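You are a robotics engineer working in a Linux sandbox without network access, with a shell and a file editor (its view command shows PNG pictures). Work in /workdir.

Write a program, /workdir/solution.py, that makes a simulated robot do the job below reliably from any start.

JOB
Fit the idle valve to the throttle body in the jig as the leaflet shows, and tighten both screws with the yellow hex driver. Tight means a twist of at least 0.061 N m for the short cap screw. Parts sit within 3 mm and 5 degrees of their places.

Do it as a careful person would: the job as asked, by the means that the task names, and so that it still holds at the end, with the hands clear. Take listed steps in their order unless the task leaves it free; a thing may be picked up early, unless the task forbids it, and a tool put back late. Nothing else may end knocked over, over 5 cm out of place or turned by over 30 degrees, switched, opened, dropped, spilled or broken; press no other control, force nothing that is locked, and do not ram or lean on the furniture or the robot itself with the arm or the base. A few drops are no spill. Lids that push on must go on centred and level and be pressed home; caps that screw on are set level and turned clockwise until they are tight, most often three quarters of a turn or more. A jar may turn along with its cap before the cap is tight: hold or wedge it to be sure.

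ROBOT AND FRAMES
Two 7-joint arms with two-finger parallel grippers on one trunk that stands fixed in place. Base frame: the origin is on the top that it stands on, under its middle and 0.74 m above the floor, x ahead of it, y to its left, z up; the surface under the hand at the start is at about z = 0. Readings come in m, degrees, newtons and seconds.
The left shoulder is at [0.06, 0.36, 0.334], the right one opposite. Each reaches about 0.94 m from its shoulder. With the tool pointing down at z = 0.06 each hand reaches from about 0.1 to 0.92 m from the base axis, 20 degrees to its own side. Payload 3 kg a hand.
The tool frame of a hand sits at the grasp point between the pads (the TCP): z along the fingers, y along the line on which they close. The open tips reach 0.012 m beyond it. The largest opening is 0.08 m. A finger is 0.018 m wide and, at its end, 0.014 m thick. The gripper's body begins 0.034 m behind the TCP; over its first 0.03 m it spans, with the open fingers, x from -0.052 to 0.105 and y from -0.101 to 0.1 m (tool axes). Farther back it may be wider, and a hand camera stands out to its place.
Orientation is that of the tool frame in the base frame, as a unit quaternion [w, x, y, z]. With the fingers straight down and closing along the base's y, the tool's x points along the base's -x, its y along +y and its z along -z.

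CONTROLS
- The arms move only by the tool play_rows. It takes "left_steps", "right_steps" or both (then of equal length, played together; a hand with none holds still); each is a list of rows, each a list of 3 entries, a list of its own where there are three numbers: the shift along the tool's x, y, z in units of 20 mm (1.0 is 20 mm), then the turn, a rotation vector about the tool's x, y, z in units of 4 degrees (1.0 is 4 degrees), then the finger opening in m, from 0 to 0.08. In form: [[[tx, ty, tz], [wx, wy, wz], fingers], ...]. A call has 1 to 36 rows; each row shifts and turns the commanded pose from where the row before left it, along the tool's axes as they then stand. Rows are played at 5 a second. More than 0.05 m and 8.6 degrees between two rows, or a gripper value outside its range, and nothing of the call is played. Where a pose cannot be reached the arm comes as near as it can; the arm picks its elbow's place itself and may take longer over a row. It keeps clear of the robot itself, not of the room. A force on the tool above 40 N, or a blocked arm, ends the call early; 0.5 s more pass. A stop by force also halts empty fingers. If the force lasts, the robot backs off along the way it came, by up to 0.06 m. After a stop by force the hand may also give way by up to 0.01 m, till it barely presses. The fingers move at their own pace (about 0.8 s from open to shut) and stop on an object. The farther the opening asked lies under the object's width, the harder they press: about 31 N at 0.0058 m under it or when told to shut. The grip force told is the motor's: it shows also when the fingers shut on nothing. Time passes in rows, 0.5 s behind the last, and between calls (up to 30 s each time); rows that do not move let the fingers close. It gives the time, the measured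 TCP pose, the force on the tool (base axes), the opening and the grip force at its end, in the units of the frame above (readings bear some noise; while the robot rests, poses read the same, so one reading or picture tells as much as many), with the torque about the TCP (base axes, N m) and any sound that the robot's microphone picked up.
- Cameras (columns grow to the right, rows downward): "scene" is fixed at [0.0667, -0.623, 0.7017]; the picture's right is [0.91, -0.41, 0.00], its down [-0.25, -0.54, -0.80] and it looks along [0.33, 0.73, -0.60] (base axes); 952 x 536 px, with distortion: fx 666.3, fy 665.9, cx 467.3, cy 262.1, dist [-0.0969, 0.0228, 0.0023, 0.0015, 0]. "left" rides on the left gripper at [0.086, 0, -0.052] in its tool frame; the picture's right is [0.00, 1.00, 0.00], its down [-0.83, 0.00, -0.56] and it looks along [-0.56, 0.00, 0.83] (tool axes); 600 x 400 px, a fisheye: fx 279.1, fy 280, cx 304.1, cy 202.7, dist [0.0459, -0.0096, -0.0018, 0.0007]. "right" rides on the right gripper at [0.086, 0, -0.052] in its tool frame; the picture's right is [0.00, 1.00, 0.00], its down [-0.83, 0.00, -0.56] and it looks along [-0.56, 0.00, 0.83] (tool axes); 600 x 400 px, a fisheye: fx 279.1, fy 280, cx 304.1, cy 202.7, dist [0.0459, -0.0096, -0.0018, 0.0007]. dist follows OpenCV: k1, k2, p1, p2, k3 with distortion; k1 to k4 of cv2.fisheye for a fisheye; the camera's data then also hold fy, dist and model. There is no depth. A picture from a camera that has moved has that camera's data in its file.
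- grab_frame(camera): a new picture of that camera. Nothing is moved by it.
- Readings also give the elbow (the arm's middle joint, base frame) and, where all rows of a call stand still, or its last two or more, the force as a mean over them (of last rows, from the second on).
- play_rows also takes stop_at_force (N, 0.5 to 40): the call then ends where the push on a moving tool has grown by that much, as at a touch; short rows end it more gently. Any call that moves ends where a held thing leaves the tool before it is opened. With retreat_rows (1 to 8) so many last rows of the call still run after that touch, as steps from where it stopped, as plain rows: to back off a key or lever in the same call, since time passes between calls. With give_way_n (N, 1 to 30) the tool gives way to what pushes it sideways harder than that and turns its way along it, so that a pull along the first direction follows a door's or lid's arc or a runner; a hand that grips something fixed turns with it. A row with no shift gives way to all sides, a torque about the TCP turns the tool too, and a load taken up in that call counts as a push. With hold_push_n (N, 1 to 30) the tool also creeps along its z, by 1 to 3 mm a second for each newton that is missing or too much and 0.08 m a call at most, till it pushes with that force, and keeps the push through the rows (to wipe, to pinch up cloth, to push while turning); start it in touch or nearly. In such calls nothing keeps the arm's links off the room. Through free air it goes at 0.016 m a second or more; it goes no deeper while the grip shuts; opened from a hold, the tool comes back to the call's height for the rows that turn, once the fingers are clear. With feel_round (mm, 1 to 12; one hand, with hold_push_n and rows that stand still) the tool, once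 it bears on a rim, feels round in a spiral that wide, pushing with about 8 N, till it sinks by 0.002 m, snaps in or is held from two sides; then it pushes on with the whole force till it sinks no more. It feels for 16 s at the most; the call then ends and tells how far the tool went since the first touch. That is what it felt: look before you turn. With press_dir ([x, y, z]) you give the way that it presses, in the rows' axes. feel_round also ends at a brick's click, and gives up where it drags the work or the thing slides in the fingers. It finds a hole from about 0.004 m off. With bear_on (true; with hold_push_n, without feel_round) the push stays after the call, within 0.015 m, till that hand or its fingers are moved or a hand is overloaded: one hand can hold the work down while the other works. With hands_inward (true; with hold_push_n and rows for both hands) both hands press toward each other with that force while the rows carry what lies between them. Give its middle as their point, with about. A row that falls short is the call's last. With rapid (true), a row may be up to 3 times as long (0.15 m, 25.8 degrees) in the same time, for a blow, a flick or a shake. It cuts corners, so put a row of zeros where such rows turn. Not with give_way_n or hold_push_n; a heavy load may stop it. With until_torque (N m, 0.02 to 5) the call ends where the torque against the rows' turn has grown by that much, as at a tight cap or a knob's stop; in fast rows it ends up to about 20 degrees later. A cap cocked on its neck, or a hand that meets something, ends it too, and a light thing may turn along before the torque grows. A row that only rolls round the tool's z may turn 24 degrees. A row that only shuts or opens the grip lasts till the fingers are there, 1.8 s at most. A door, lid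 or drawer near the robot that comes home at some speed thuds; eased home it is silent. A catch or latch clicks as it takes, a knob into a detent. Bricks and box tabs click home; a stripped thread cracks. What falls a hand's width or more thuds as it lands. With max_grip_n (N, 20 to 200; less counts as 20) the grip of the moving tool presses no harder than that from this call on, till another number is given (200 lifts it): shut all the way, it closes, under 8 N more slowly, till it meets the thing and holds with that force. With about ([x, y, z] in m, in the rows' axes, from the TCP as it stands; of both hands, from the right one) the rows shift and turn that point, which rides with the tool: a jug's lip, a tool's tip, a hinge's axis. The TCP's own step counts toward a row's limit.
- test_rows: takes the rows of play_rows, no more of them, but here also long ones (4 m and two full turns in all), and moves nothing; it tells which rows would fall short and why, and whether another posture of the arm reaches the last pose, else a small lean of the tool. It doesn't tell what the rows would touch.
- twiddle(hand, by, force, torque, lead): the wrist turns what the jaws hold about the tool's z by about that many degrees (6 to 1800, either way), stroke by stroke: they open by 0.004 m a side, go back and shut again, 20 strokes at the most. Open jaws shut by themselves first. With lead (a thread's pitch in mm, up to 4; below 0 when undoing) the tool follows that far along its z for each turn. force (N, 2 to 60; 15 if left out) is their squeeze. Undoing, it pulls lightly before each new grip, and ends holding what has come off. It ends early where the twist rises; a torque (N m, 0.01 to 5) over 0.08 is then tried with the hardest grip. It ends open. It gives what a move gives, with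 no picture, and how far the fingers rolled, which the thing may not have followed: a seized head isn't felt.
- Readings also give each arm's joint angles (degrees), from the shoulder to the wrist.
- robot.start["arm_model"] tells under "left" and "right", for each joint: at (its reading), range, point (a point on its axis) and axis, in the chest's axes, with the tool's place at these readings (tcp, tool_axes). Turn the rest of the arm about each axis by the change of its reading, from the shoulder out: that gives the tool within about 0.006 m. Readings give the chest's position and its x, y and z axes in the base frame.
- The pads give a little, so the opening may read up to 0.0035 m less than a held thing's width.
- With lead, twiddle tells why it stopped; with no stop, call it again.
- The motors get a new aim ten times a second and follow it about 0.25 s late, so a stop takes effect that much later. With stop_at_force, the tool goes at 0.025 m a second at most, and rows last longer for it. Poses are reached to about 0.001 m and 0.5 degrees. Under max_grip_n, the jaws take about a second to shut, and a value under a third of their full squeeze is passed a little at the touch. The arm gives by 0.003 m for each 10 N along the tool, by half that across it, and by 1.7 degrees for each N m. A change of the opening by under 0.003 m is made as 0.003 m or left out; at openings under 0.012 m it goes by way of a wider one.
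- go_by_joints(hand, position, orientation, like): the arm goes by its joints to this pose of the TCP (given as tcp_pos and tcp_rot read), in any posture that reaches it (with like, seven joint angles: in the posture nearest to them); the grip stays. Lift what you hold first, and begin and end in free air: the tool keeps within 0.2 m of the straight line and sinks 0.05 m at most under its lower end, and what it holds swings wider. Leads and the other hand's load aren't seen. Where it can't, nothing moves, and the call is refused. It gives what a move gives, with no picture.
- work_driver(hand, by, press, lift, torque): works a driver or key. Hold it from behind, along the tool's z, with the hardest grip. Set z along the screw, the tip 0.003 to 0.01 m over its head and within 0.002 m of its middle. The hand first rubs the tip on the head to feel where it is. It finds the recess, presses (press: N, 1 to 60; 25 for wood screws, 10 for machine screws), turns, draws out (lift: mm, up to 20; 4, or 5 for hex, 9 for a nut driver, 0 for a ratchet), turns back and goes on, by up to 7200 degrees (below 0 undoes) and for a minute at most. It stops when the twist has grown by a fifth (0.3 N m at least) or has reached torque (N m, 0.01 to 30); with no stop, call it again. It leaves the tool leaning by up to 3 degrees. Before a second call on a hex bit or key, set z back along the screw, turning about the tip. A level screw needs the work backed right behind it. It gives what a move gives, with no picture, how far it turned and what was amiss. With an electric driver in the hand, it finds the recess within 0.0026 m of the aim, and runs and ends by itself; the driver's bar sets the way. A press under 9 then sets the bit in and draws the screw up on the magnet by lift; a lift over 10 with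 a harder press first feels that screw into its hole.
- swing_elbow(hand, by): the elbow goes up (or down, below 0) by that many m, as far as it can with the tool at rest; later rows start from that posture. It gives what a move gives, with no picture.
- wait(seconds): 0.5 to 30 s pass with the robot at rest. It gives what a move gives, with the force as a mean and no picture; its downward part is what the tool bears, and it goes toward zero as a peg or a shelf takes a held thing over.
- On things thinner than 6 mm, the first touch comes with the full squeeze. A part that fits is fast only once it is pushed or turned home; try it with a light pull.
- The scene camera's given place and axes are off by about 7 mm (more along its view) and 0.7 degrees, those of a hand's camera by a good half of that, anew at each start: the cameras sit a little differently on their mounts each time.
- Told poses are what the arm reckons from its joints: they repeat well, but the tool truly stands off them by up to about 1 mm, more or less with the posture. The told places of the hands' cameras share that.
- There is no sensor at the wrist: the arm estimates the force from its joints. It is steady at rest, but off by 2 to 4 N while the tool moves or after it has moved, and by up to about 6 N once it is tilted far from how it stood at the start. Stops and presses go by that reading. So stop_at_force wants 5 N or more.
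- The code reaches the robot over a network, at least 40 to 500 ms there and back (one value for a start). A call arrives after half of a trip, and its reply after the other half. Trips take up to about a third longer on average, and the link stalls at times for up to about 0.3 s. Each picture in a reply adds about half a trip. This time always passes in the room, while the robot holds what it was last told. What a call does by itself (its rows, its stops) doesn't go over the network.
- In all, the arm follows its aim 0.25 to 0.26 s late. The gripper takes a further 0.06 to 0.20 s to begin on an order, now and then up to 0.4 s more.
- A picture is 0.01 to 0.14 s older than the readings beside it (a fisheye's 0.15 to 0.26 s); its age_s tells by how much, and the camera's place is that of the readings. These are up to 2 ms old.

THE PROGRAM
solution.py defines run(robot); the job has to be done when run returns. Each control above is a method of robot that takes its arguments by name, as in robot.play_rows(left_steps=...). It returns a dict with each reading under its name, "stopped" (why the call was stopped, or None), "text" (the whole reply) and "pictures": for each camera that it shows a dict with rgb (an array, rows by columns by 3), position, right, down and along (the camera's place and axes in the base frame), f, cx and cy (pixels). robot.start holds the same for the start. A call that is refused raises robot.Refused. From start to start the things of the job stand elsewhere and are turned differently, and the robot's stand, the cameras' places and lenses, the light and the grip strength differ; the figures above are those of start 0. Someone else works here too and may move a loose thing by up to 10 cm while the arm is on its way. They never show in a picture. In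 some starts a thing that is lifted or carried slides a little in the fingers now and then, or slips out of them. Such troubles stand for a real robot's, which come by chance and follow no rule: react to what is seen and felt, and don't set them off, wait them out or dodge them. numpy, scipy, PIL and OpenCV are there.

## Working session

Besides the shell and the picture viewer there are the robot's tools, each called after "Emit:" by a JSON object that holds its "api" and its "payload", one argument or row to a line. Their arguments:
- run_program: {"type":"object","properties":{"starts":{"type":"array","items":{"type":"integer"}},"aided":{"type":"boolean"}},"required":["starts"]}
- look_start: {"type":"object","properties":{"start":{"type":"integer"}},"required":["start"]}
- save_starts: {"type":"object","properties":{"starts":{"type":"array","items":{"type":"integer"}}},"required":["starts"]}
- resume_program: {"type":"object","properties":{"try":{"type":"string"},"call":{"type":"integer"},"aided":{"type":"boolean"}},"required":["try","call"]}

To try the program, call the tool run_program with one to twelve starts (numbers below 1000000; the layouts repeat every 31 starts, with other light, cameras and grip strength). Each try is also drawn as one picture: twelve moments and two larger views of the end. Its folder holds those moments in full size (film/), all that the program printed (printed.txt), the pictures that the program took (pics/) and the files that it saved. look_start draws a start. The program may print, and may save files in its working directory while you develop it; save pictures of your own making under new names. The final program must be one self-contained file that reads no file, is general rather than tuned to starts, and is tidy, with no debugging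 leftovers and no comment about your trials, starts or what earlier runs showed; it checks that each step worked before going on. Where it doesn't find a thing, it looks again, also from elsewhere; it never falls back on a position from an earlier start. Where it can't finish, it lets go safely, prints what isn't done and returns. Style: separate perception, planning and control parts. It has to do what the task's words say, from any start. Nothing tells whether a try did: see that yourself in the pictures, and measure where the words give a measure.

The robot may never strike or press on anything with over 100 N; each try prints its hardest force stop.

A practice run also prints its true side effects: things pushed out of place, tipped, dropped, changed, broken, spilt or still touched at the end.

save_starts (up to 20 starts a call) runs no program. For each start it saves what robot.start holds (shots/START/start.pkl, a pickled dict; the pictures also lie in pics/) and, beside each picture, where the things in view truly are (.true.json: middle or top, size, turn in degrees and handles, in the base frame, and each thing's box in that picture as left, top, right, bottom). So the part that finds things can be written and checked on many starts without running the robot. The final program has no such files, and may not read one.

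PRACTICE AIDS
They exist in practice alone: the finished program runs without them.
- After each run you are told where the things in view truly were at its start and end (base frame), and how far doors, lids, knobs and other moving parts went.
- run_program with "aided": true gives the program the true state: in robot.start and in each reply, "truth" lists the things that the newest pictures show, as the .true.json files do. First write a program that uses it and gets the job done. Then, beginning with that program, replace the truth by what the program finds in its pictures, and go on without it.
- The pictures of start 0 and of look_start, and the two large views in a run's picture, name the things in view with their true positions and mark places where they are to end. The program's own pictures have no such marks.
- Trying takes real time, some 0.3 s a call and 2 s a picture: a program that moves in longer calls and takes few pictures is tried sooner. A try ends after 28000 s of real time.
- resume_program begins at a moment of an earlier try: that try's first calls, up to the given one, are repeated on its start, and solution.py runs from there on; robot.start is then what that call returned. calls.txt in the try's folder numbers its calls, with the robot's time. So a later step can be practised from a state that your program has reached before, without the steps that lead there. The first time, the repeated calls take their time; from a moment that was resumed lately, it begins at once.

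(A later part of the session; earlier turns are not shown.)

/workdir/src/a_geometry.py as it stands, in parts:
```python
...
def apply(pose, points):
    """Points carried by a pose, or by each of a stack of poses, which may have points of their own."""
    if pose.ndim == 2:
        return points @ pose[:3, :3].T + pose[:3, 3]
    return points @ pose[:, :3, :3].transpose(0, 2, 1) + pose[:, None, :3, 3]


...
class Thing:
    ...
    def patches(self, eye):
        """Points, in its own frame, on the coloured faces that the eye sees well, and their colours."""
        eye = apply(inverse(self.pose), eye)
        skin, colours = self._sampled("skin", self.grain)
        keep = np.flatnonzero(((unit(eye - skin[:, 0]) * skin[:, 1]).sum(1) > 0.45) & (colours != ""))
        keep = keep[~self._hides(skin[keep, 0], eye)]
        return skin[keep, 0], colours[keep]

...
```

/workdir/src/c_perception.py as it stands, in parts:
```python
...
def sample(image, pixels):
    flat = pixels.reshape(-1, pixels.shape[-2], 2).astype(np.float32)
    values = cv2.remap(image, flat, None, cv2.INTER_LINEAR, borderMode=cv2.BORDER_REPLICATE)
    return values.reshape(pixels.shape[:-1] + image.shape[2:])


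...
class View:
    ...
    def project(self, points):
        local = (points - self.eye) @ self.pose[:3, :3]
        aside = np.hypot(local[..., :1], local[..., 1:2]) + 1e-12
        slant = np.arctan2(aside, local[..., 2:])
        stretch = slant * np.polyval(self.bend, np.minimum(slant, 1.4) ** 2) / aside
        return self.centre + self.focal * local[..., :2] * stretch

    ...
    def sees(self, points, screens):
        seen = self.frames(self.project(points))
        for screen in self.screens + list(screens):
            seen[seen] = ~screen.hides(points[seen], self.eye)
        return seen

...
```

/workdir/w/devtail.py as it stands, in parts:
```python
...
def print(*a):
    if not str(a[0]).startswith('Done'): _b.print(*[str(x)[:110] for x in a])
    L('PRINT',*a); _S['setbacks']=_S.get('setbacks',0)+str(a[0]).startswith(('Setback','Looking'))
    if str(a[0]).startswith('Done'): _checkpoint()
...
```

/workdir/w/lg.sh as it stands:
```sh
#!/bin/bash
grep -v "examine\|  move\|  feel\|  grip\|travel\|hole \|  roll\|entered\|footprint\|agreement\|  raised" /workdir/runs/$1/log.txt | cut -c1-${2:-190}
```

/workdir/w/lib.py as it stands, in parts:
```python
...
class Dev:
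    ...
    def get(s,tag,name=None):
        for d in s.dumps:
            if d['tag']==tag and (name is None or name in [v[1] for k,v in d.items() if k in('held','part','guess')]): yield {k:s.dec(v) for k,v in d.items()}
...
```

Emit:
{"api": "run_program", "payload": {
  "starts": [36,39,48,57]
}}

```text
start 36: the program ran to its end; ended at 1358 s after 605 calls; force stops 0; side effects: none; picture: runs/035_start36/film.png
truly, at the start (base frame, m): valve slide middle [0.277, -0.011, 0.024], turned 70.0 degrees; stepper motor middle [0.234, 0.062, 0.013], turned 125.0 degrees; retaining plate middle [0.175, 0.122, 0.016], turned -121.0 degrees; short cap screw middle [0.14, -0.175, 0.003], turned -57.0 degrees; short cap screw middle [0.25, -0.246, 0.003], turned -20.0 degrees; small hex driver middle [0.3, -0.335, 0.08], turned -90.0 degrees; idle valve leaflet middle [0.486, -0.128, 0.133], turned -99.0 degrees
truly, at the end (base frame, m): stepper motor middle [0.26, -0.075, 0.117], turned 35.0 degrees; retaining plate middle [0.478, 0.228, 0.018], turned 123.0 degrees; short cap screw middle [0.14, -0.175, 0.003], turned -57.0 degrees; short cap screw middle [0.25, -0.246, 0.003], turned -20.0 degrees; small hex driver middle [0.3, -0.335, 0.08], turned -90.0 degrees
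Setback with the slide: the slide is no longer there
Looking for the slide again.
Moving the slide to the open table first.
Moving the motor to the open table first.
Moving the plate to the open table first.
Looking for the plate again.
Looking for the plate again.
Looking for the plate again.
Looking for the plate again.
Looking for the plate again.
Giving up: the plate was not found. Not done: fitting the plate, putting in the screws, tightening the screws,
steps 3 calls 605 pics 164 t 1358 real 1455

start 39: the program ran to its end; ended at 2114 s after 906 calls; force stops 0; side effects: none; picture: runs/035_start39/film.png
truly, at the start (base frame, m): valve slide middle [0.435, 0.154, 0.012], turned -145.0 degrees; stepper motor middle [0.152, 0.007, 0.03], turned 122.0 degrees; retaining plate middle [0.29, 0.225, 0.016], turned -90.0 degrees; short cap screw middle [0.311, -0.219, 0.005], turned 48.0 degrees; short cap screw middle [0.322, -0.139, 0.003], turned -177.0 degrees; idle valve leaflet middle [0.661, -0.025, 0.133], turned -89.0 degrees; small hex driver middle [0.4, -0.235, 0.08], turned -90.0 degrees
truly, at the end (base frame, m): stepper motor middle [0.36, 0.025, 0.117], turned 127.0 degrees; retaining plate middle [0.36, 0.025, 0.107], turned 89.0 degrees; short cap screw middle [0.36, 0.001, 0.104], turned 144.0 degrees; small hex driver middle [0.398, -0.235, 0.08], turned -90.0 degrees
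Setback with the slide: the slide is no longer there
Looking for the slide again.
Setback with the plate: it slipped out of the fingers
Looking for the plate again.
Setback with the plate: the left hand fell short of its aim
Moving the screw to the open table first.
Setback with the screw: it slipped out of the fingers
Moving the screw to the open table first.
Setback with the screw: the screw is no longer there
Looking for the screw again.
Setback with the screw: it slipped out of the fingers
Moving the screw to the open table first.
Setback with the screw: the fingers closed to 0.0 mm
Moving the screw to the open table first.
Setback with the screw: the screw is no longer there
Looking for the screw again.
Moving the screw to the open table first.
Setback with the screw: it slipped out of the fingers
Moving the screw to the open table first.
Setback with the screw: the fingers closed to 0.0 mm
Looking for the screw again.
Looking for the screw again.
Moving the screw to the open table first.
Moving the screw to the open table first.
Setback with the screw: no camera gets a sight of it
steps 7 calls 906 pics 172 t 2114 real 2073

start 48: the program ran to its end; ended at 1334 s after 558 calls; force stops 0; side effects: none; picture: runs/035_start48/film.png
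truly, at the start (base frame, m): valve slide middle [0.233, 0.246, 0.012], turned 86.0 degrees; stepper motor middle [0.112, -0.09, 0.03], turned 46.0 degrees; retaining plate middle [0.24, 0.175, 0.016], turned -90.0 degrees; short cap screw middle [0.386, -0.056, 0.003], turned 110.0 degrees; short cap screw middle [0.358, -0.163, 0.003], turned 101.0 degrees; idle valve leaflet middle [0.567, 0.062, 0.133], turned -102.0 degrees; small hex driver middle [0.35, -0.285, 0.08], turned -90.0 degrees
truly, at the end (base frame, m): stepper motor middle [0.31, -0.025, 0.117], turned -10.0 degrees; retaining plate middle [0.31, -0.024, 0.107], turned -90.0 degrees; short cap screw middle [0.31, -0.049, 0.104], turned 54.0 degrees; short cap screw middle [0.31, -0.001, 0.104], turned -3.0 degrees; small hex driver middle [0.349, -0.284, 0.08], turned -89.0 degrees
Setback with the slide: the slide is no longer there
Looking for the slide again.
Moving the screw to the open table first.
Moving the screw to the open table first.
Setback with the screw: it slipped out of the fingers
Looking for the screw again.
steps 7 calls 558 pics 99 t 1334 real 1397

start 57: the program ran to its end; ended at 946 s after 449 calls; force stops 0; side effects: none; picture: runs/035_start57/film.png
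truly, at the start (base frame, m): valve slide middle [0.291, 0.035, 0.008], turned 49.0 degrees; retaining plate middle [0.29, 0.125, 0.016], turned -90.0 degrees; short cap screw middle [0.451, -0.027, 0.003], turned 88.0 degrees; short cap screw middle [0.388, -0.005, 0.015], turned -57.0 degrees; idle valve leaflet middle [0.651, -0.081, 0.133], turned -94.0 degrees; small hex driver middle [0.4, -0.335, 0.08], turned -90.0 degrees
truly, at the end (base frame, m): stepper motor middle [0.36, -0.075, 0.117], turned 98.0 degrees; retaining plate middle [0.36, -0.075, 0.107], turned -90.0 degrees; short cap screw middle [0.36, -0.051, 0.104], turned 99.0 degrees; short cap screw middle [0.36, -0.099, 0.104], turned -176.0 degrees; small hex driver middle [0.401, -0.336, 0.08], turned -90.0 degrees
Moving the screw to the open table first.
steps 7 calls 449 pics 73 t 946 real 1104
```

```bash
cd /workdir && w/lg.sh 035_start36 200 | head -60
```

```text
[c41 t71 r137] stock [('plate', [175.0, 123.0, 16.0]), ('motor', [234.0, 62.0, 14.0]), ('slide', [277.0, -11.0, 24.0]), ('screw', [140.0, -174.0, 3.0]), ('screw', [250.0, -246.0, 3.0])] 80s
[c41 t71 r137] bench [260.01 -74.43   0.03  -0.     0.     0.06] mounts [array([-4.43,  0.76, -1.99,  0.31, -0.05, -0.17]), array([ 1.85, -1.19, -3.28, -0.39,  0.18,  0.26])] leaflet [ 393.95 -112.26 
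[c41 t71 r137] PRINT Done: finding the jig.
[c45 t106 r163] inspect slide [17.48 62.21 12.83] ax[ 0.2  0.7 57.3] x1 26s
[c45 t106 r168] plan slide ('right', 'cost 4.8', 'open 28', 'grip', array([-13.59,   0.  ,  22.01]), 'lean -28', 'tilt 29', 'pickcost 3.0') 5s
[c51 t128 r180] PRINT Setback with the slide: the slide is no longer there
[c54 t134 r184] PRINT Looking for the slide again.
[c77 t167 r264] stock [('plate', [176.0, 123.0, 16.0]), ('motor', [234.0, 62.0, 14.0]), ('slide', [248.0, -16.0, 24.0]), ('screw', [140.0, -174.0, 3.0]), ('screw', [251.0, -246.0, 4.0])] 50s
[c82 t203 r293] inspect slide [-12.96  56.55  12.28] ax[ 0.3  0.7 57.3] x-0 29s
[c82 t203 r295] plan slide None 3s
[c82 t203 r305] PRINT Moving the slide to the open table first.
[c82 t203 r305] plan slide ('right', 'cost 4.0', 'open 21', 'grip', array([ 2.12, -0.76, 20.06]), 'lean 27', 'tilt 28', 'pickcost 4.0') 9s
[c86 t229 r318] last look [ 1.2  -0.68  0.  ] like 0.50
[c93 t241 r329] seat [215.43 299.32   0.78] ax[-0.7 -0.5 57.3] x150 cost 2.3 0s
[c109 t275 r364] inspect slide [214.43 300.01   0.41] ax[-0.1  0.5 57.3] x-1 14s
[c109 t275 r367] plan slide ('left', 'cost 2.2', 'open 28', 'grip', array([-0. ,  0. , 23.9]), 'lean -0', 'tilt 1', 'pickcost 1.0') 3s
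[c113 t286 r374] last look [ 0.9  -0.69 -0.  ] like 0.80
[c120 t298 r383] seat [-0. -0. 70.] ax[ 0.  -0.  57.3] x-105 cost 0.6 0s
[c129 t315 r407] held slide like 0.66 views 2 at [  0.11   0.37 113.69] ax[-0.   0.5 57.3] x-105 change [-0.04  0.    0.33  0.13 -0.45 -0.03] 0.8s
[c142 t340 r427] PRINT Done: fitting the slide.
[c146 t347 r444] inspect motor [  3.93 143.13  18.87] ax[-55.  -13.6  -8.5] x-76 17s
[c146 t347 r445] plan motor None 1s
[c146 t347 r456] PRINT Moving the motor to the open table first.
[c146 t347 r456] plan motor ('right', 'cost 1.6', 'open 35', 'grip', array([39.61,  0.03,  1.52]), 'lean 99', 'tilt 9', 'pickcost 1.6') 12s
[c150 t374 r471] last look [-0.48 -0.4  -0.  ] like 0.65
[c157 t386 r479] seat [244.1  306.32  18.84] ax[-55.  -13.6  -8.5] x-76 cost 1.6 0s
[c172 t414 r504] inspect motor [242.31 307.15  18.92] ax[-54.8 -14.2  -8.6] x-76 12s
[c172 t414 r509] plan motor ('right', 'cost 5.7', 'open 31', 'grip', array([45.2 ,  0.  , 37.46]), 'lean 56', 'tilt 43', 'pickcost 3.0') 5s
[c182 t438 r524] last look [ 0.78 -1.2  -0.  ] like 0.70
[c189 t450 r534] seat [-0.  -0.  87.3] ax[ 0.  -0.  57.3] x-165 cost 2.4 0s
[c199 t466 r559] held motor like 0.45 views 2 at [ -6.8   -1.88 112.83] ax[ 6.3  1.9 56.9] x-165 change [ 7.36 -0.26 -1.1   0.19 -6.62  0.2 ] 1.1s
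[c211 t489 r581] seated motor like 0.67 at [ 0.44 -0.31 87.48] ax[-0.3  0.1 57.3] x-165 0.3s
[c211 t489 r581] PRINT Done: fitting the motor.
[c220 t504 r608] inspect plate [-85.55 197.7   14.06] ax[-0.3 -0.4 57.3] x59 26s
[c220 t504 r608] plan plate None 0s
[c220 t504 r620] PRINT Moving the plate to the open table first.
[c220 t504 r620] plan plate ('right', 'cost 2.6', 'open 77', 'grip', array([ 1.51,  0.18, 10.7 ]), 'lean -3', 'tilt 6', 'pickcost 2.6') 12s
[c230 t547 r641] last look [ 1.7  -1.76 -0.  ] like 0.76
[c237 t563 r660] seat [215.31 299.22   6.99] ax[-0.4  0.  57.3] x-1 cost 1.2 0s
[c252 t590 r690] inspect plate None 13s
[c252 t590 r690] PRINT Looking for the plate again.
[c276 t627 r746] stock [('screw', [140.0, -175.0, 3.0]), ('screw', [250.0, -246.0, 4.0])] 25s
[c282 t658 r772] inspect plate None 26s
[c291 t679 r784] inspect plate None 12s
[c302 t699 r805] inspect plate None 21s
[c302 t699 r805] PRINT Looking for the plate again.
[c328 t746 r861] stock [('screw', [140.0, -175.0, 3.0]), ('screw', [251.0, -246.0, 4.0])] 20s
[c333 t773 r885] inspect plate None 24s
[c341 t795 r906] inspect plate None 21s
[c347 t808 r926] inspect plate None 20s
[c347 t808 r926] PRINT Looking for the plate again.
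[c408 t913 r1037] stock [('screw', [140.0, -174.0, 3.0]), ('screw', [251.0, -245.0, 3.0])] 23s
[c417 t951 r1066] inspect plate None 28s
[c424 t969 r1087] inspect plate None 21s
[c429 t984 r1107] inspect plate None 20s
[c429 t984 r1107] PRINT Looking for the plate again.
[c492 t1086 r1212] stock [('screw', [140.0, -174.0, 4.0]), ('screw', [251.0, -245.0, 3.0])] 23s
[c500 t1121 r1238] inspect plate None 25s
[c512 t1147 r1260] inspect plate None 22s
[c521 t1168 r1282] inspect plate None 23s
```

View /workdir/runs/035_start36/film.png

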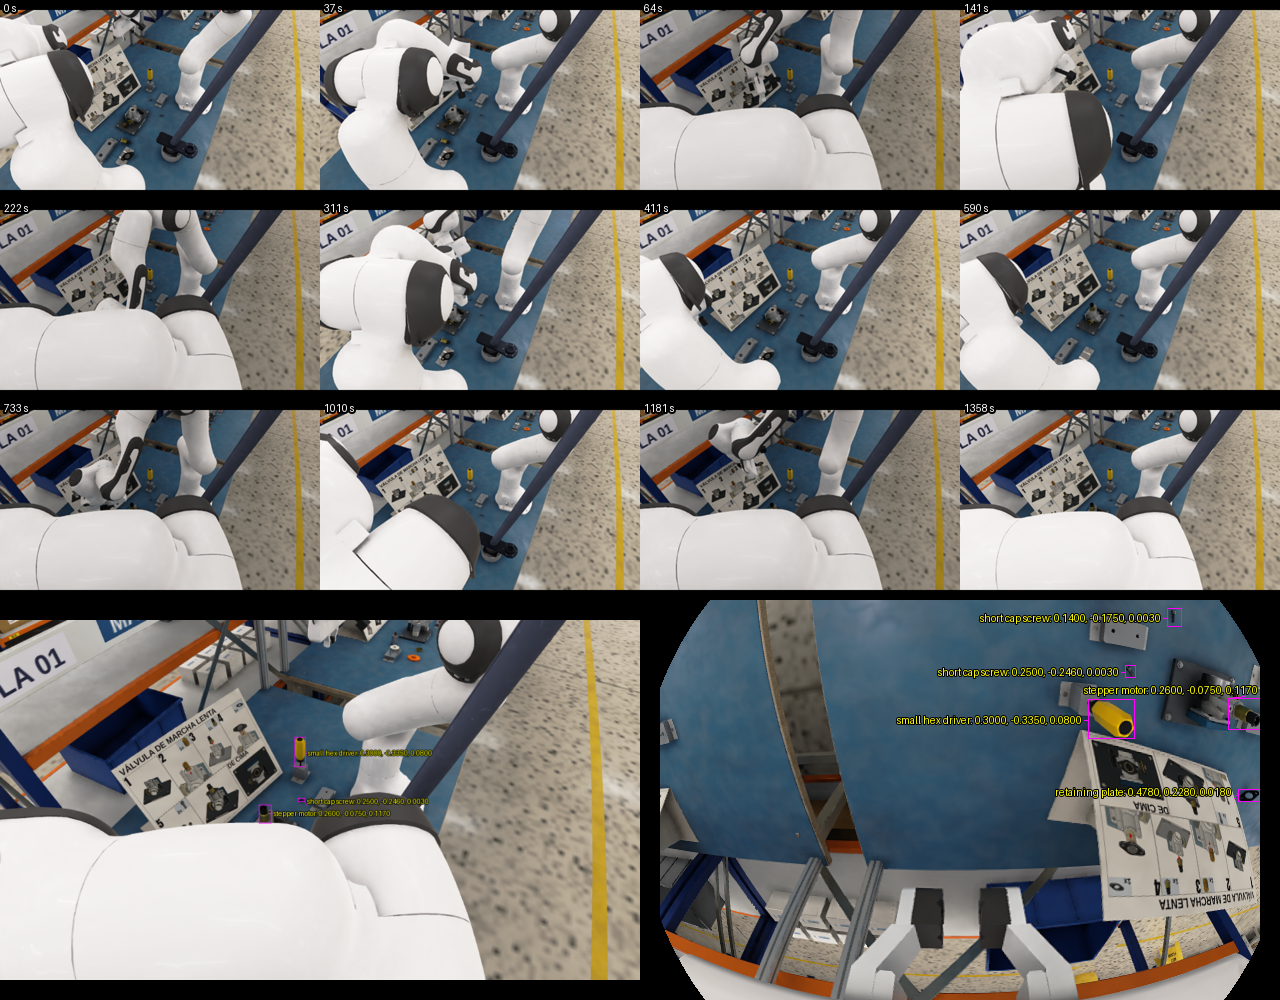

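```bash
cd /workdir && w/lg.sh 035_start39 185 | sed -n '14,200p' | grep -v "last look\|felt head\|held driver\|lined up" | sed 's/array//; s/Setback with the //' | cut -c1-175
```

```text
[c128 t292 r347] PRINT Done: fitting the slide.
[c133 t300 r356] inspect motor [-208.81  -19.14    0.57] ax[ 0.1  0.3 57.3] x-0 9s
[c133 t300 r361] plan motor ('left', 'cost 2.9', 'open 31', 'grip', ([-26.9 ,   0.  ,  52.44]), 'lean -28', 'tilt 28', 'pickcost 1.8') 5s
[c144 t328 r382] seat [-0.  -0.  87.3] ax[-0.   0.  57.3] x-30 cost 0.7 0s
[c152 t342 r405] held motor like 0.55 views 2 at [ -0.18   0.04 112.92] ax[ 0.3 -0.1 57.3] x-30 change [ 0.61  0.2  -0.4   0.01  0.19 -0.08] 1.1s
[c165 t368 r431] seated motor like 0.71 at [-0.2  -0.18 87.51] ax[ 0.   0.1 57.3] x-30 0.3s
[c165 t368 r431] PRINT Done: fitting the motor.
[c172 t380 r446] inspect plate [-70.51 199.68  13.54] ax[ 0.4  0.2 57.3] x90 15s
[c172 t380 r447] plan plate ('right', 'cost 3.5', 'open 49', 'grip', ([-0. ,  0. , 11.5]), 'lean -0', 'tilt 0', 'pickcost 1.5') 1s
[c187 t415 r469] STOP play_rows stopped in row 5 (right hand): the held thing left the tool; the commanded pose is now the measured one
[c187 t415 r469] PRINT plate: it slipped out of the fingers
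[c190 t421 r473] PRINT Looking for the plate again.
[c219 t469 r534] stock [('plate', [284.0, 257.0, 16.0]), ('screw', [322.0, -138.0, 4.0]), ('screw', [377.0, 178.0, 6.0])] 23s
[c225 t501 r568] inspect plate [-77.17 229.74  10.44] ax[-1.3 21.  53.3] x59 34s
[c225 t501 r569] plan plate ('left', 'cost 9.9', 'open 49', 'grip', ([ 4.42,  0.  , 10.96]), 'lean 12', 'tilt 13', 'pickcost 6.8') 0s
[c234 t532 r588] PRINT plate: the left hand fell short of its aim
[c245 t550 r618] inspect plate [-76.48 228.93  10.36] ax[-1.4 21.1 53.3] x59 25s
[c245 t550 r618] plan plate ('left', 'cost 13.4', 'open 42', 'grip', ([ 0.21,  0.  , 11.49]), 'lean 6', 'tilt 17', 'pickcost 10.4') 0s
[c258 t592 r643] seat [ -0.   -0.  105.4] ax[-0.   0.  57.3] x-90 cost 2.8 0s
[c269 t610 r668] held plate like 0.60 views 2 at [ -0.54  -0.37 156.49] ax[ 0.1  0.4 57.3] x-90 change [ 0.31  0.06 -2.21 -0.1  -0.37  0.42] 1.3s
[c282 t642 r702] seated plate like 0.65 at [  0.32  -0.2  104.73] ax[ 0.3 -0.2 57.3] x-90 0.4s
[c282 t642 r702] PRINT Done: fitting the plate.
[c291 t658 r721] inspect screw [ -42.91 -154.17    2.63] ax[ 24.2 -51.6   6.1] x25 19s
[c291 t658 r721] plan screw None 0s
[c291 t658 r738] PRINT Moving the screw to the open table first.
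[c291 t658 r738] plan screw ('left', 'cost 3.8', 'open 29', 'grip', ([ -9.78, -10.  ,   9.62]), 'lean -83', 'tilt 16', 'pickcost 3.8') 17s
[c307 t707 r766] STOP play_rows stopped in row 5 (left hand): the held thing left the tool; the commanded pose is now the measured one
[c307 t707 r766] PRINT screw: it slipped out of the fingers
[c316 t722 r788] inspect screw [ 33.23 152.26   5.3 ] ax[56.4  8.2  5.6] x98 18s
[c316 t722 r789] plan screw None 1s
[c316 t722 r799] PRINT Moving the screw to the open table first.
[c316 t722 r799] plan screw ('left', 'cost 4.2', 'open 48', 'grip', ([12.18, -8.82, 10.42]), 'lean 80', 'tilt 1', 'pickcost 4.2') 11s
[c322 t756 r816] PRINT screw: the screw is no longer there
[c324 t760 r818] PRINT Looking for the screw again.
[c351 t803 r865] stock [('screw', [343.0, -135.0, 3.0]), ('screw', [377.0, 178.0, 6.0])] 11s
[c362 t833 r885] inspect screw [  -7.91 -165.45    2.26] ax[-51.8  23.4   7.6] x-114 20s
[c362 t833 r889] plan screw ('left', 'cost 6.5', 'open 20', 'grip', ([-20.7 ,   0.  ,   9.91]), 'lean -84', 'tilt 2', 'pickcost 2.3') 3s
[c378 t870 r914] STOP play_rows stopped in row 5 (left hand): the held thing left the tool; the commanded pose is now the measured one
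[c378 t870 r914] PRINT screw: it slipped out of the fingers
[c386 t886 r935] inspect screw [ 32.68 152.45   5.46] ax[56.6  8.   3.4] x98 17s
[c386 t886 r936] plan screw None 1s
[c386 t886 r945] PRINT Moving the screw to the open table first.
[c386 t886 r945] plan screw ('right', 'cost 4.0', 'open 53', 'grip', ([-15.33,   7.25,  10.35]), 'lean -85', 'tilt 0', 'pickcost 4.0') 9s
[c401 t934 r973] PRINT screw: the fingers closed to 0.0 mm
[c410 t954 r999] inspect screw [ 36.74 151.74   5.13] ax[56.6  7.4  5.3] x98 21s
[c410 t954 r999] plan screw None 1s
[c410 t954 r1008] PRINT Moving the screw to the open table first.
[c410 t954 r1008] plan screw ('left', 'cost 4.4', 'open 30', 'grip', ([12.06, -9.28, 10.62]), 'lean 78', 'tilt 0', 'pickcost 4.4') 8s
[c416 t985 r1025] PRINT screw: the screw is no longer there
[c418 t990 r1029] PRINT Looking for the screw again.
[c446 t1037 r1079] stock [('screw', [449.0, -168.0, 3.0]), ('screw', [377.0, 177.0, 5.0])] 10s
[c455 t1063 r1096] inspect screw [  98.28 -196.68    2.54] ax[-54.6  16.1   6.5] x-106 17s
[c455 t1063 r1097] plan screw None 0s
[c455 t1063 r1109] PRINT Moving the screw to the open table first.
[c455 t1063 r1109] plan screw ('left', 'cost 3.2', 'open 30', 'grip', ([-4.14, 10.29, 10.31]), 'lean 40', 'tilt 1', 'pickcost 3.2') 13s
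[c470 t1108 r1137] seat [-107.21   59.37    2.99] ax[-16.1 -54.6   6.5] x-16 cost 6.9 0s
[c471 t1110 r1139] STOP go_by_joints stopped (left hand): the held thing left the tool; the commanded pose is now the measured one
[c471 t1110 r1139] PRINT screw: it slipped out of the fingers
[c479 t1125 r1159] inspect screw [ 26.97 152.45   5.6 ] ax[-57.1   4.7   0.1] x-95 17s
[c479 t1125 r1160] plan screw None 1s
[c479 t1125 r1167] PRINT Moving the screw to the open table first.
[c479 t1125 r1167] plan screw ('right', 'cost 4.7', 'open 57', 'grip', ([-17.78,  -5.92,   9.67]), 'lean -93', 'tilt 3', 'pickcost 4.7') 7s
[c494 t1172 r1191] PRINT screw: the fingers closed to 0.0 mm
[c503 t1190 r1213] inspect screw None 19s
[c503 t1190 r1213] PRINT Looking for the screw again.
[c532 t1249 r1267] stock [('screw', [435.0, -140.0, 4.0]), ('screw', [41.0, 32.0, 4.0])] 11s
[c542 t1278 r1283] inspect screw [  64.29 -167.89    2.43] ax[56.1  8.4  8.1] x99 17s
[c542 t1278 r1288] plan screw ('left', 'cost 5.1', 'open 20', 'grip', ([-18.2 ,   0.  ,  15.76]), 'lean -70', 'tilt 12', 'pickcost 1.3') 4s
[c558 t1314 r1310] seat [  0.  -24.1  97.5] ax[-0.   0.  57.3] x-105 cost 3.2 0s
[c569 t1332 r1330] held screw like 0.42 views 2 at [  0.35 -24.51 123.14] ax[ 1.   3.6 57.2] x-105 change [ 0.35  0.02  2.07 -0.06 -3.74 -0.01] 1.1s
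[c587 t1365 r1354] seated screw like 0.62 at [  0.08 -24.26  98.07] ax[ 0.2  0.2 57.3] x-105 0.4s
[c599 t1386 r1370] inspect screw None 16s
[c599 t1386 r1370] PRINT Looking for the screw again.
[c631 t1444 r1420] stock [('screw', [310.0, -219.0, 4.0])] 10s
[c642 t1476 r1448] inspect screw [ -40.07 -242.8     1.74] ax[-53.  -11.6  18.6] x-77 28s
[c642 t1476 r1449] plan screw None 1s
[c642 t1476 r1459] PRINT Moving the screw to the open table first.
[c642 t1476 r1459] plan screw ('left', 'cost 4.4', 'open 54', 'grip', ([ 3.92,  9.59, 13.84]), 'lean -31', 'tilt 4', 'pickcost 4.4') 10s
[c657 t1528 r1486] seat [-108.04   39.81    2.87] ax[-11.6  53.   18.6] x-167 cost 6.9 0s
[c669 t1556 r1509] inspect screw [-124.37   44.48    2.51] ax[45.9 33.5  7.5] x126 9s
[c669 t1556 r1509] plan screw None 0s
[c669 t1556 r1520] PRINT Moving the screw to the open table first.
[c669 t1556 r1520] plan screw ('right', 'cost 3.3', 'open 23', 'grip', ([-6.65,  1.55, 11.48]), 'lean -77', 'tilt 5', 'pickcost 3.3') 11s
[c686 t1601 r1544] seat [  98.3  -420.49    2.98] ax[  6.1 -56.5   7.5] x6 cost 2.5 0s
[c698 t1625 r1561] inspect screw [  99.65 -420.57    2.29] ax[ -1.9 -56.9   6.4] x-2 5s
[c698 t1625 r1563] plan screw ('right', 'cost 5.8', 'open 20', 'grip', ([-14.2 ,   0.  ,  15.76]), 'lean -70', 'tilt 14', 'pickcost 1.3') 2s
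[c709 t1649 r1577] seat [ 0.  24.1 97.5] ax[-0.   0.  57.3] x90 cost 3.4 0s
[c721 t1669 r1600] held screw like 0.55 views 2 at [  0.31  24.22 122.05] ax[ 0.1  0.1 57.3] x90 change [ 0.09 -0.05  0.49  0.1  -0.12  0.  ] 1.2s
[c727 t1682 r1620] PRINT screw: no camera gets a sight of it
[c739 t1721 r1648] seated screw like 0.61 at [ 0.15 24.23 97.85] ax[ 0.2 -0.6 57.3] x90 0.5s
[c739 t1721 r1648] PRINT Done: putting in the screws.
[c747 t1735 r1658] seated driver like 0.71 at [  39.97 -260.18    4.73] ax[-0.  -0.1 57.3] x90 0.4s
[c747 t1735 r1658] plan driver ('left', 'cost 3.0', 'open 39', 'grip', ([ -0. ,   0. , 124.5]), 'lean -0', 'tilt 0', 'pickcost 1.9') 0s
[c762 t1766 r1678] seat [ -0.   -24.1  118.34] ax[-0.  -0.  57.3] x-30 cost 0.9 0s
[c817 t1904 r1842] proof True idle -0.14 head 114.7
[c818 t1906 r1845] seat [ -0.    24.1  118.34] ax[-0.  -0.  57.3] x-15 cost 0.8 0s
[c875 t2046 r2018] proof True idle -0.11 head 114.5
[c876 t2048 r2020] PRINT Done: tightening the screws.
[c878 t2052 r2024] seat [  40. -260.    4.] ax[-0.  -0.  57.3] x-90 cost 0.9 0s
[c904 t2108 r2071] seated driver like 0.71 at [  39.75 -259.8     4.7 ] ax[-1.  -0.5 57.3] x90 0.4s
[c904 t2108 r2071] PRINT Done: putting the driver back.
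[c906 t2114 r2073] END NoneType: None
```

```bash
cd /workdir && cat w/cat.py; python3 w/cat.py 035_start39 0316 0386 0479 0642; grep "^\[c72[1-9]\|^\[c73[0-9]" runs/035_start39/log.txt | grep -v "  move\|  feel" | cut -c1-260 | head -24
```

```text
import sys,cv2,glob,numpy as np
run=sys.argv[1]; ims=[]
for n in sys.argv[2:]:
    for f in sorted(glob.glob(f'/workdir/runs/{run}/d{n}*.jpg')):
        im=cv2.imread(f); ims+=[im[:,k:k+300] for k in range(0,im.shape[1],300)]
w=min(len(ims),5 if len(ims) in (5,9,10) or len(ims)>12 else 4)
while len(ims)%w: ims.append(0*ims[0])
cv2.imwrite('/workdir/w/a.jpg',np.vstack([np.hstack(ims[i:i+w]) for i in range(0,len(ims),w)]),[1,90])
[c721 t1669 r1600] held screw like 0.55 views 2 at [  0.31  24.22 122.05] ax[ 0.1  0.1 57.3] x90 change [ 0.09 -0.05  0.49  0.1  -0.12  0.  ] 1.2s
[c725 t1678 r1607]   grip 15.9 -> 15.8 0.1
[c727 t1682 r1614]   raised there is no free way for the right arm
[c727 t1682 r1620]   raised there is no free way for the right arm
[c727 t1682 r1620]   raised no camera gets a sight of it
[c727 t1682 r1620] PRINT Setback with the screw: no camera gets a sight of it
[c727 t1682 r1626]   raised there is no free way for the right arm
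[c731 t1706 r1637]    travel left [300. 520. 380.] cost 1.3 [-30. -51.  -3. 155.  -3.  76. -31.] off 0 11.2s
[c734 t1713 r1640]    travel right [ 300. -520.  380.] cost 1.3 [-30. -51.  -3. 154.  -2.  76. -31.] off 0 3.3s
[c736 t1717 r1643]    travel left [363.  30. 196.] cost 1.0 [  32.    6.   12.  130.    8.   66. -124.] off 8 2.4s
[c738 t1721 r1646]    travel left [409.  90. 168.] cost 1.4 [ 22.   3.   3. 145.  62.  52. -37.] off 1 1.8s
[c739 t1721 r1648] seated screw like 0.61 at [ 0.15 24.23 97.85] ax[ 0.2 -0.6 57.3] x90 0.5s
[c739 t1721 r1648] PRINT Done: putting in the screws.
```

View /workdir/w/a.jpg

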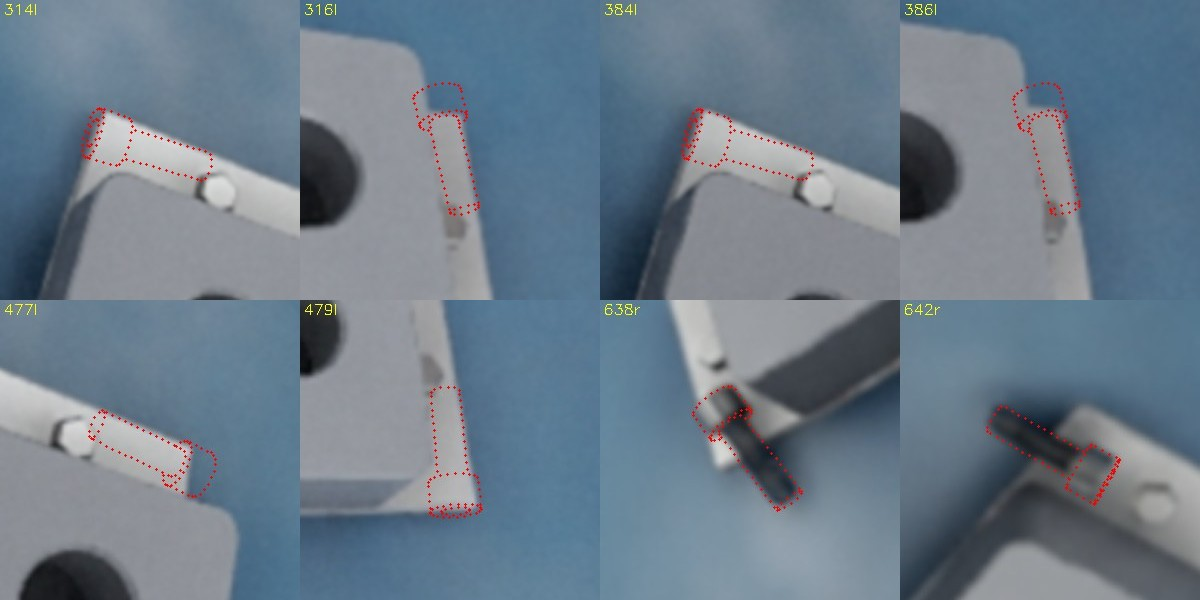

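```bash
cd /workdir/w && cat > t29.py <<'E'
from lib import *
def stats(v,part,things):
    P,c=part.patches(v.eye); P=apply(part.pose,P[c=='steel']); P=P[v.sees(P,things)]
    if len(P)<8: return None
    light=v.image.mean(2); table=np.median(light[v.blueness>.15]) if (v.blueness>.15).any() else light.mean()
    s=sample(light,v.project(P))/table; return np.percentile(s,[25,50,90])
for run in sorted(os.path.basename(os.path.dirname(f)) for f in glob.glob('/workdir/runs/0[23]*/dev.pkl')):
    try: d=Dev(run)
    except Exception as e: continue
    for e in d.get('inspect','screw'):
        if e['found'] is None: continue
        B=e['things'][0].pose; r=[stats(v,e['found'],e['things']) for v in e['views']]
        print(run[:11],e['n'],((e['found'].middle-B[:3,3])*1000).round(),[x.round(2).tolist() for x in r if x is not None])
E
python3 t29.py 2>&1 | cut -c1-130
```

```text
027_start1 224 [-169.  -79.    4.] [[0.56, 0.7, 0.84], [0.41, 0.46, 0.71]]
027_start1 238 [-169.  -79.    4.] [[0.35, 0.43, 0.69], [0.36, 0.44, 0.66]]
027_start47 190 [-132.  107.    4.] [[0.58, 0.63, 0.78], [0.28, 0.35, 0.54]]
027_start47 244 [  36. -127.    4.] [[0.41, 0.46, 0.77], [0.23, 0.31, 0.51]]
027_start47 303 [-122.  374.    4.] [[0.24, 0.32, 0.54], [0.45, 0.51, 0.7]]
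027_start47 399 [-117.  376.    4.] [[0.37, 0.41, 0.58], [0.35, 0.46, 0.9]]
027_start47 512 [144. 252.   4.] [[0.5, 0.6, 1.49], [0.73, 0.85, 2.01]]
028_start47 190 [-131.  108.    4.] [[0.55, 0.71, 0.84], [0.23, 0.31, 0.48]]
029_start47 190 [-132.  108.    3.] [[0.5, 0.69, 0.83], [0.23, 0.25, 0.5]]
029_start47 243 [  36. -127.    4.] [[0.51, 0.58, 0.7], [0.25, 0.34, 0.55]]
029_start47 299 [-346.  126.    3.] [[0.58, 0.61, 0.94], [0.58, 0.62, 0.88]]
029_start47 331 [ 77. -49.   4.] [[0.18, 0.32, 0.44], [0.19, 0.24, 0.37]]
029_start47 355 [-180.  135.    4.] [[0.4, 0.45, 0.64], [0.22, 0.36, 0.63]]
029_start47 380 [  1. 395.   4.] [[0.47, 0.64, 0.84], [0.23, 0.31, 0.6]]
030_start39 327 [ -38. -164.    4.] [[0.37, 0.43, 0.54], [0.19, 0.25, 0.34]]
030_start39 447 [-187.   23.    3.] [[0.31, 0.5, 0.87], [0.55, 0.72, 1.0]]
033_start32 232 [  12. -141.    4.] [[0.34, 0.54, 1.04], [0.3, 0.37, 0.56]]
033_start32 260 [149. 429.   4.] [[0.52, 0.7, 0.92], [0.3, 0.35, 0.46]]
033_start32 297 [-169.  -77.    4.] [[0.56, 0.62, 0.84], [0.26, 0.37, 0.67]]
033_start39 173 [ -38. -164.    3.] [[0.37, 0.42, 0.62], [0.22, 0.3, 0.51]]
033_start39 205 [-112.   51.    4.] [[0.31, 0.35, 0.47], [0.24, 0.38, 0.65]]
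033_start39 275 [-409. -309.    4.] [[1.01, 1.59, 2.1], [0.97, 1.21, 1.87]]
033_start39 312 [-410. -307.    3.] [[0.81, 0.94, 1.05], [0.67, 0.7, 0.8]]
033_start39 341 [-410. -308.    3.] [[0.81, 0.9, 1.06], [0.67, 0.7, 0.81]]
033_start39 370 [-410. -307.    3.] [[0.81, 0.94, 1.05], [0.65, 0.71, 0.81]]
033_start39 398 [-410. -308.    3.] [[0.87, 0.93, 1.12], [0.69, 0.77, 0.87]]
033_start39 422 [-410. -308.    3.] [[0.8, 0.89, 1.05], [0.67, 0.72, 0.81]]
033_start39 449 [-410. -307.    3.] [[0.79, 0.89, 1.07], [0.68, 0.73, 0.83]]
033_start39 495 [ 16. 153.   6.] [[2.05, 2.13, 2.23], [1.55, 1.6, 1.66]]
033_start39 517 [ 16. 153.   6.] [[2.09, 2.18, 2.28], [1.58, 1.64, 1.68]]
033_start39 535 [ 16. 153.   5.] [[2.05, 2.13, 2.23], [1.57, 1.63, 1.69]]
035_start39 291 [ -38. -164.    4.] [[0.41, 0.47, 0.7], [0.17, 0.23, 0.34]]
035_start39 316 [ 43. 154.   6.] [[2.13, 2.22, 2.36], [1.45, 1.5, 1.56]]
035_start39 362 [ -17. -161.    4.] [[0.41, 0.48, 0.63], [0.23, 0.37, 0.61]]
035_start39 386 [ 43. 154.   6.] [[2.15, 2.25, 2.38], [1.43, 1.46, 1.51]]
035_start39 410 [ 47. 153.   6.] [[1.68, 1.77, 1.85], [1.85, 1.92, 1.96]]
035_start39 455 [  89. -194.    4.] [[0.24, 0.33, 0.58], [0.35, 0.39, 0.5]]
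035_start39 479 [ 16. 153.   6.] [[2.07, 2.14, 2.24], [1.52, 1.57, 1.69]]
035_start39 542 [  75. -166.    4.] [[0.36, 0.56, 0.92], [0.36, 0.4, 0.5]]
035_start39 642 [ -49. -245.    5.] [[0.3, 0.4, 0.68], [0.25, 0.3, 0.52]]
035_start39 669 [-116.   50.    4.] [[0.23, 0.38, 0.62], [0.37, 0.42, 0.54]]
035_start39 698 [ 100. -431.    3.] [[0.58, 0.74, 1.01], [0.17, 0.25, 0.53]]
035_start48 228 [  48. -138.    3.] [[0.43, 0.5, 0.76], [0.27, 0.34, 0.56]]
035_start48 258 [179. 445.   4.] [[0.3, 0.48, 0.82], [0.37, 0.55, 0.9]]
035_start48 298 [ 77. -31.   3.] [[0.18, 0.24, 0.47], [0.3, 0.47, 0.85]]
035_start48 355 [184. 466.   4.] [[0.52, 0.81, 1.07], [0.27, 0.34, 0.44]]
035_start57 167 [91. 48.  3.] [[0.61, 0.78, 0.95], [0.23, 0.3, 0.48]]
035_start57 210 [28. 69. 15.] [[0.32, 0.48, 0.68], [0.2, 0.23, 0.51]]
035_start57 236 [ -3. 437.   4.] [[0.28, 0.44, 0.66], [0.35, 0.43, 0.61]]
```

```bash
cd /workdir && for r in 48 57; do echo == $r; w/lg.sh 035_start$r 185 | grep "inspect\|plan \|held\|PRINT\|proof\|STOP" | grep -v "held driver" | sed 's/array//; s/Setback with the //' | cut -c1-150; done
```

```text
== 48
[c43 t87 r143] PRINT Done: finding the jig.
[c53 t136 r172] inspect slide [-77.5  271.1    0.69] ax[ 0.7 -0.1 57.3] x-1 29s
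[c53 t136 r175] plan slide ('left', 'cost 3.8', 'open 28', 'grip', ([-16.46,   0.  ,  20.34]), 'lean -42', 'tilt 43', 'pickcost 2.1') 3s
[c59 t153 r185] PRINT slide: the slide is no longer there
[c62 t159 r188] PRINT Looking for the slide again.
[c92 t246 r302] inspect slide [ -9.73 326.32   0.75] ax[ 0.6  0.7 57.3] x5 24s
[c92 t246 r307] plan slide ('right', 'cost 3.8', 'open 28', 'grip', ([10.38,  0.  , 23.05]), 'lean 14', 'tilt 14', 'pickcost 1.8') 5s
[c116 t300 r354] held slide like 0.76 views 2 at [ -0.12   0.5  113.41] ax[ 0.5 -0.4 57.3] x135 change [ 0.34 -0.08 -0.05 -0.05 -0.6   0.02] 0.8s
[c128 t325 r376] PRINT Done: fitting the slide.
[c134 t337 r387] inspect motor [-197.99  -65.4     0.13] ax[ 0.   0.4 57.3] x-3 12s
[c134 t337 r394] plan motor ('left', 'cost 3.7', 'open 31', 'grip', ([-26.9 ,   0.  ,  52.44]), 'lean -28', 'tilt 28', 'pickcost 2.2') 6s
[c160 t397 r448] held motor like 0.59 views 2 at [ -0.32   0.27 113.35] ax[ 0.6 -0.3 57.3] x-75 change [ 0.1  -0.43  0.23 -0.43  0.31 -0.05] 1.1s
[c176 t430 r474] PRINT Done: fitting the motor.
[c185 t447 r491] inspect plate [-70.31 200.16  14.06] ax[ 1.1  0.1 57.3] x90 17s
[c185 t447 r492] plan plate ('right', 'cost 3.4', 'open 49', 'grip', ([-0. ,  0. , 11.5]), 'lean -0', 'tilt 1', 'pickcost 1.2') 1s
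[c209 t498 r540] held plate like 0.41 views 2 at [  0.17  -0.27 159.43] ax[-0.4 -0.3 57.3] x91 change [ 0.02  0.16  0.09 -0.29 -0.24  0.87] 1.1s
[c222 t530 r574] PRINT Done: fitting the plate.
[c228 t542 r586] inspect screw [  37.23 -136.11    2.43] ax[ 55.7 -12.4   4.9] x77 12s
[c228 t542 r586] plan screw None 0s
[c228 t542 r598] PRINT Moving the screw to the open table first.
[c228 t542 r598] plan screw ('left', 'cost 3.2', 'open 31', 'grip', ([ -3.47, -10.37,  10.36]), 'lean -22', 'tilt 0', 'pickcost 3.2') 12s
[c258 t617 r651] inspect screw [172.55 436.91   2.86] ax[38.2 42.3  5.9] x138 6s
[c258 t617 r654] plan screw ('left', 'cost 5.9', 'open 20', 'grip', ([-20.7 ,   0.  ,   9.91]), 'lean -84', 'tilt 0', 'pickcost 1.0') 3s
[c278 t662 r694] held screw like 0.53 views 2 at [  0.24  23.26 122.53] ax[-0.1  0.6 57.3] x75 change [-0.71 -0.32  0.8  -0.15  0.51 -0.  ] 1.0s
[c298 t706 r733] inspect screw [ 66.51 -33.65   2.22] ax[55.6 11.8  7. ] x102 18s
[c298 t706 r734] plan screw None 1s
[c298 t706 r747] PRINT Moving the screw to the open table first.
[c298 t706 r747] plan screw ('left', 'cost 7.6', 'open 62', 'grip', ([20.77, -2.04, 12.81]), 'lean 83', 'tilt 0', 'pickcost 7.6') 13s
[c319 t764 r782] STOP play_rows stopped in row 1 (left hand): the held thing left the tool; the commanded pose is now the measured one
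[c320 t767 r783] PRINT screw: it slipped out of the fingers
[c322 t770 r785] PRINT Looking for the screw again.
[c355 t836 r841] inspect screw [192.42 458.55   2.82] ax[-40.7  39.7   6.9] x-134 14s
[c355 t836 r843] plan screw ('left', 'cost 6.5', 'open 20', 'grip', ([-16.7 ,   0.  ,  15.76]), 'lean -70', 'tilt 13', 'pickcost 1.3') 2s
[c372 t882 r886] held screw like 0.18 views 1 at [ -0.49 -24.05 121.92] ax[-0.  -0.3 57.3] x-60 change [ 0.22 -0.85 -0.07 -0.02  0.07 -0.  ] 0.4s
[c382 t902 r903] PRINT Done: putting in the screws.
[c392 t921 r917] plan driver ('left', 'cost 3.0', 'open 39', 'grip', ([ -0. ,   0. , 124.5]), 'lean -0', 'tilt 0', 'pickcost 2.0') 0s
[c465 t1105 r1143] proof True idle 0.30 head 113.6
[c524 t1256 r1328] proof True idle 0.18 head 113.9
[c525 t1258 r1331] PRINT Done: tightening the screws.
[c555 t1326 r1393] PRINT Done: putting the driver back.
== 57
[c42 t68 r134] PRINT Done: finding the jig.
[c46 t102 r155] inspect slide [-59.14 102.1    8.  ] ax[-44.2  36.4  -2.3] x-129 21s
[c46 t102 r157] plan slide ('right', 'cost 5.3', 'open 28', 'grip', ([17.68,  0.  , 15.07]), 'lean 70', 'tilt 22', 'pickcost 1.3') 2s
[c67 t142 r197] held slide like 0.64 views 2 at [  0.05  -0.38 113.09] ax[ 0.1 -0.4 57.3] x135 change [ 0.08  0.23 -0.22 -0.2  -0.42 -0.15] 0.9s
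[c80 t165 r217] PRINT Done: fitting the slide.
[c84 t171 r227] inspect motor [-253.79  113.83    0.74] ax[ 0.2 -0.1 57.3] x-3 10s
[c84 t171 r241] plan motor ('right', 'cost 3.0', 'open 31', 'grip', ([-38.06,   0.  ,  45.33]), 'lean -42', 'tilt 42', 'pickcost 1.8') 14s
[c103 t211 r289] held motor like 0.56 views 2 at [  0.18   0.63 112.63] ax[-0.3 -0.3 57.3] x30 change [ 0.69  0.24 -0.81 -0.2  -0.49 -0.09] 1.0s
[c116 t235 r311] PRINT Done: fitting the motor.
[c125 t251 r327] inspect plate [-69.66 199.25  13.81] ax[ 2.1 -0.1 57.3] x89 16s
[c125 t251 r328] plan plate ('right', 'cost 2.7', 'open 49', 'grip', ([-4.42,  0.  , 10.96]), 'lean -12', 'tilt 12', 'pickcost 1.0') 1s
[c150 t296 r374] held plate like 0.51 views 2 at [ -0.11   0.31 159.72] ax[-0.2 -0.3 57.3] x90 change [-0.01  0.32  0.67 -0.47 -0.35  0.28] 1.2s
[c163 t324 r406] PRINT Done: fitting the plate.
[c167 t330 r414] inspect screw [81.48 51.61  2.35] ax[ 52.9 -21.7   3.3] x68 8s
[c167 t330 r416] plan screw ('right', 'cost 8.7', 'open 20', 'grip', ([-14.2 ,   0.  ,  17.26]), 'lean -70', 'tilt 17', 'pickcost 2.9') 2s
[c191 t376 r462] held screw like 0.51 views 2 at [ -0.34  24.77 122.83] ax[-0.2  0.7 57.3] x90 change [ 0.49  0.2   0.95 -0.01  0.47  0.01] 1.1s
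[c210 t409 r495] inspect screw [38.36 71.54 14.27] ax[-55.9 -11.3   5.4] x-79 13s
[c210 t409 r495] plan screw None 0s
[c210 t409 r505] PRINT Moving the screw to the open table first.
[c210 t409 r505] plan screw ('right', 'cost 4.8', 'open 77', 'grip', ([ -7.01, -10.37,  11.36]), 'lean -11', 'tilt 25', 'pickcost 4.8') 10s
[c236 t472 r555] inspect screw [-10.95 443.81   2.43] ax[ 45.  -34.9   6.4] x52 11s
[c236 t472 r557] plan screw ('left', 'cost 6.1', 'open 20', 'grip', ([ 6.25,  0.  , 23.1 ]), 'lean 42', 'tilt 42', 'pickcost 1.2') 2s
[c252 t511 r599] held screw like 0.42 views 1 at [ -0.22 -23.31 121.95] ax[-0.1  0.1 57.3] x120 change [ 0.81 -0.33 -0.06  0.03 -0.06  0.01] 0.2s
[c266 t534 r617] PRINT Done: putting in the screws.
[c273 t542 r625] plan driver ('left', 'cost 3.4', 'open 39', 'grip', ([ -0. ,   0. , 124.5]), 'lean -0', 'tilt 0', 'pickcost 2.6') 0s
[c348 t717 r820] proof True idle 0.01 head 114.3
[c418 t885 r1041] proof True idle -0.05 head 114.3
[c419 t886 r1043] PRINT Done: tightening the screws.
[c447 t942 r1102] PRINT Done: putting the driver back.
```

```bash
cd /workdir && grep "^\[c23[0-9]\|^\[c24[0-9]" runs/035_start36/log.txt | grep -v "travel\|examine" | cut -c1-170; python3 w/cat.py 035_start36 0220 0252
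```

```text
[c230 t547 r641] last look [ 1.7  -1.76 -0.  ] like 0.76
[c232 t550 r642]   feel left 0.1  tcp [-82.82 187.32  35.57] ax[  2.5   5.6 -57. ] x3 err[ 0.38 -0.42  0.02] F[ 1.5 -1.3  3. ] gap 76.8
[c233 t552 r643]   feel left 0.5  tcp [-85.42 187.22  24.27] ax[  2.5   5.6 -57. ] x3 err[ 0.55 -0.38  0.44] F[ 1.5 -1.1  2.1] gap 76.8
[c234 t558 r649]   grip 0.0 -> 12.2 23.0
[c235 t560 r652]   move held [-79.17 189.18  29.29] ax[-0.3 -0.4 57.3] x59 err[1.34 0.42 1.37] F[ 1.8 -1.3  3.1] gap 3.8
[c236 t561 r656]   move held [-73.8  188.75  52.59] ax[-0.2 -0.3 57.3] x59 err[ 1.04 -0.29  0.32] F[ 1.1 -1.8  0.6] gap 3.8
[c237 t563 r660]   move held [-74.4  188.45 122.79] ax[-0.2 -0.3 57.3] x59 err[ 0.49 -0.59  0.5 ] F[ 0.7 -1.8 -0.7] gap 3.8
[c237 t563 r660] seat [215.31 299.22   6.99] ax[-0.4  0.  57.3] x-1 cost 1.2 0s
[c239 t569 r671]   feel left 9.2 STOPPED held [215.73 299.75  31.19] ax[-0.4 -0.1 57.3] x-2 err[0.43 0.52 0.  ] F[ 0.7 -1.2  2.4] gap 3.8
[c240 t571 r673]   feel left 24.2 STOPPED held [215.93 300.05  31.19] ax[-0.4 -0.1 57.3] x-2 err[0.63 0.82 0.  ] F[ 0.9 -0.9  2.6] gap 3.8
[c241 t572 r674]   grip 14.0 -> 13.6 0.0
```

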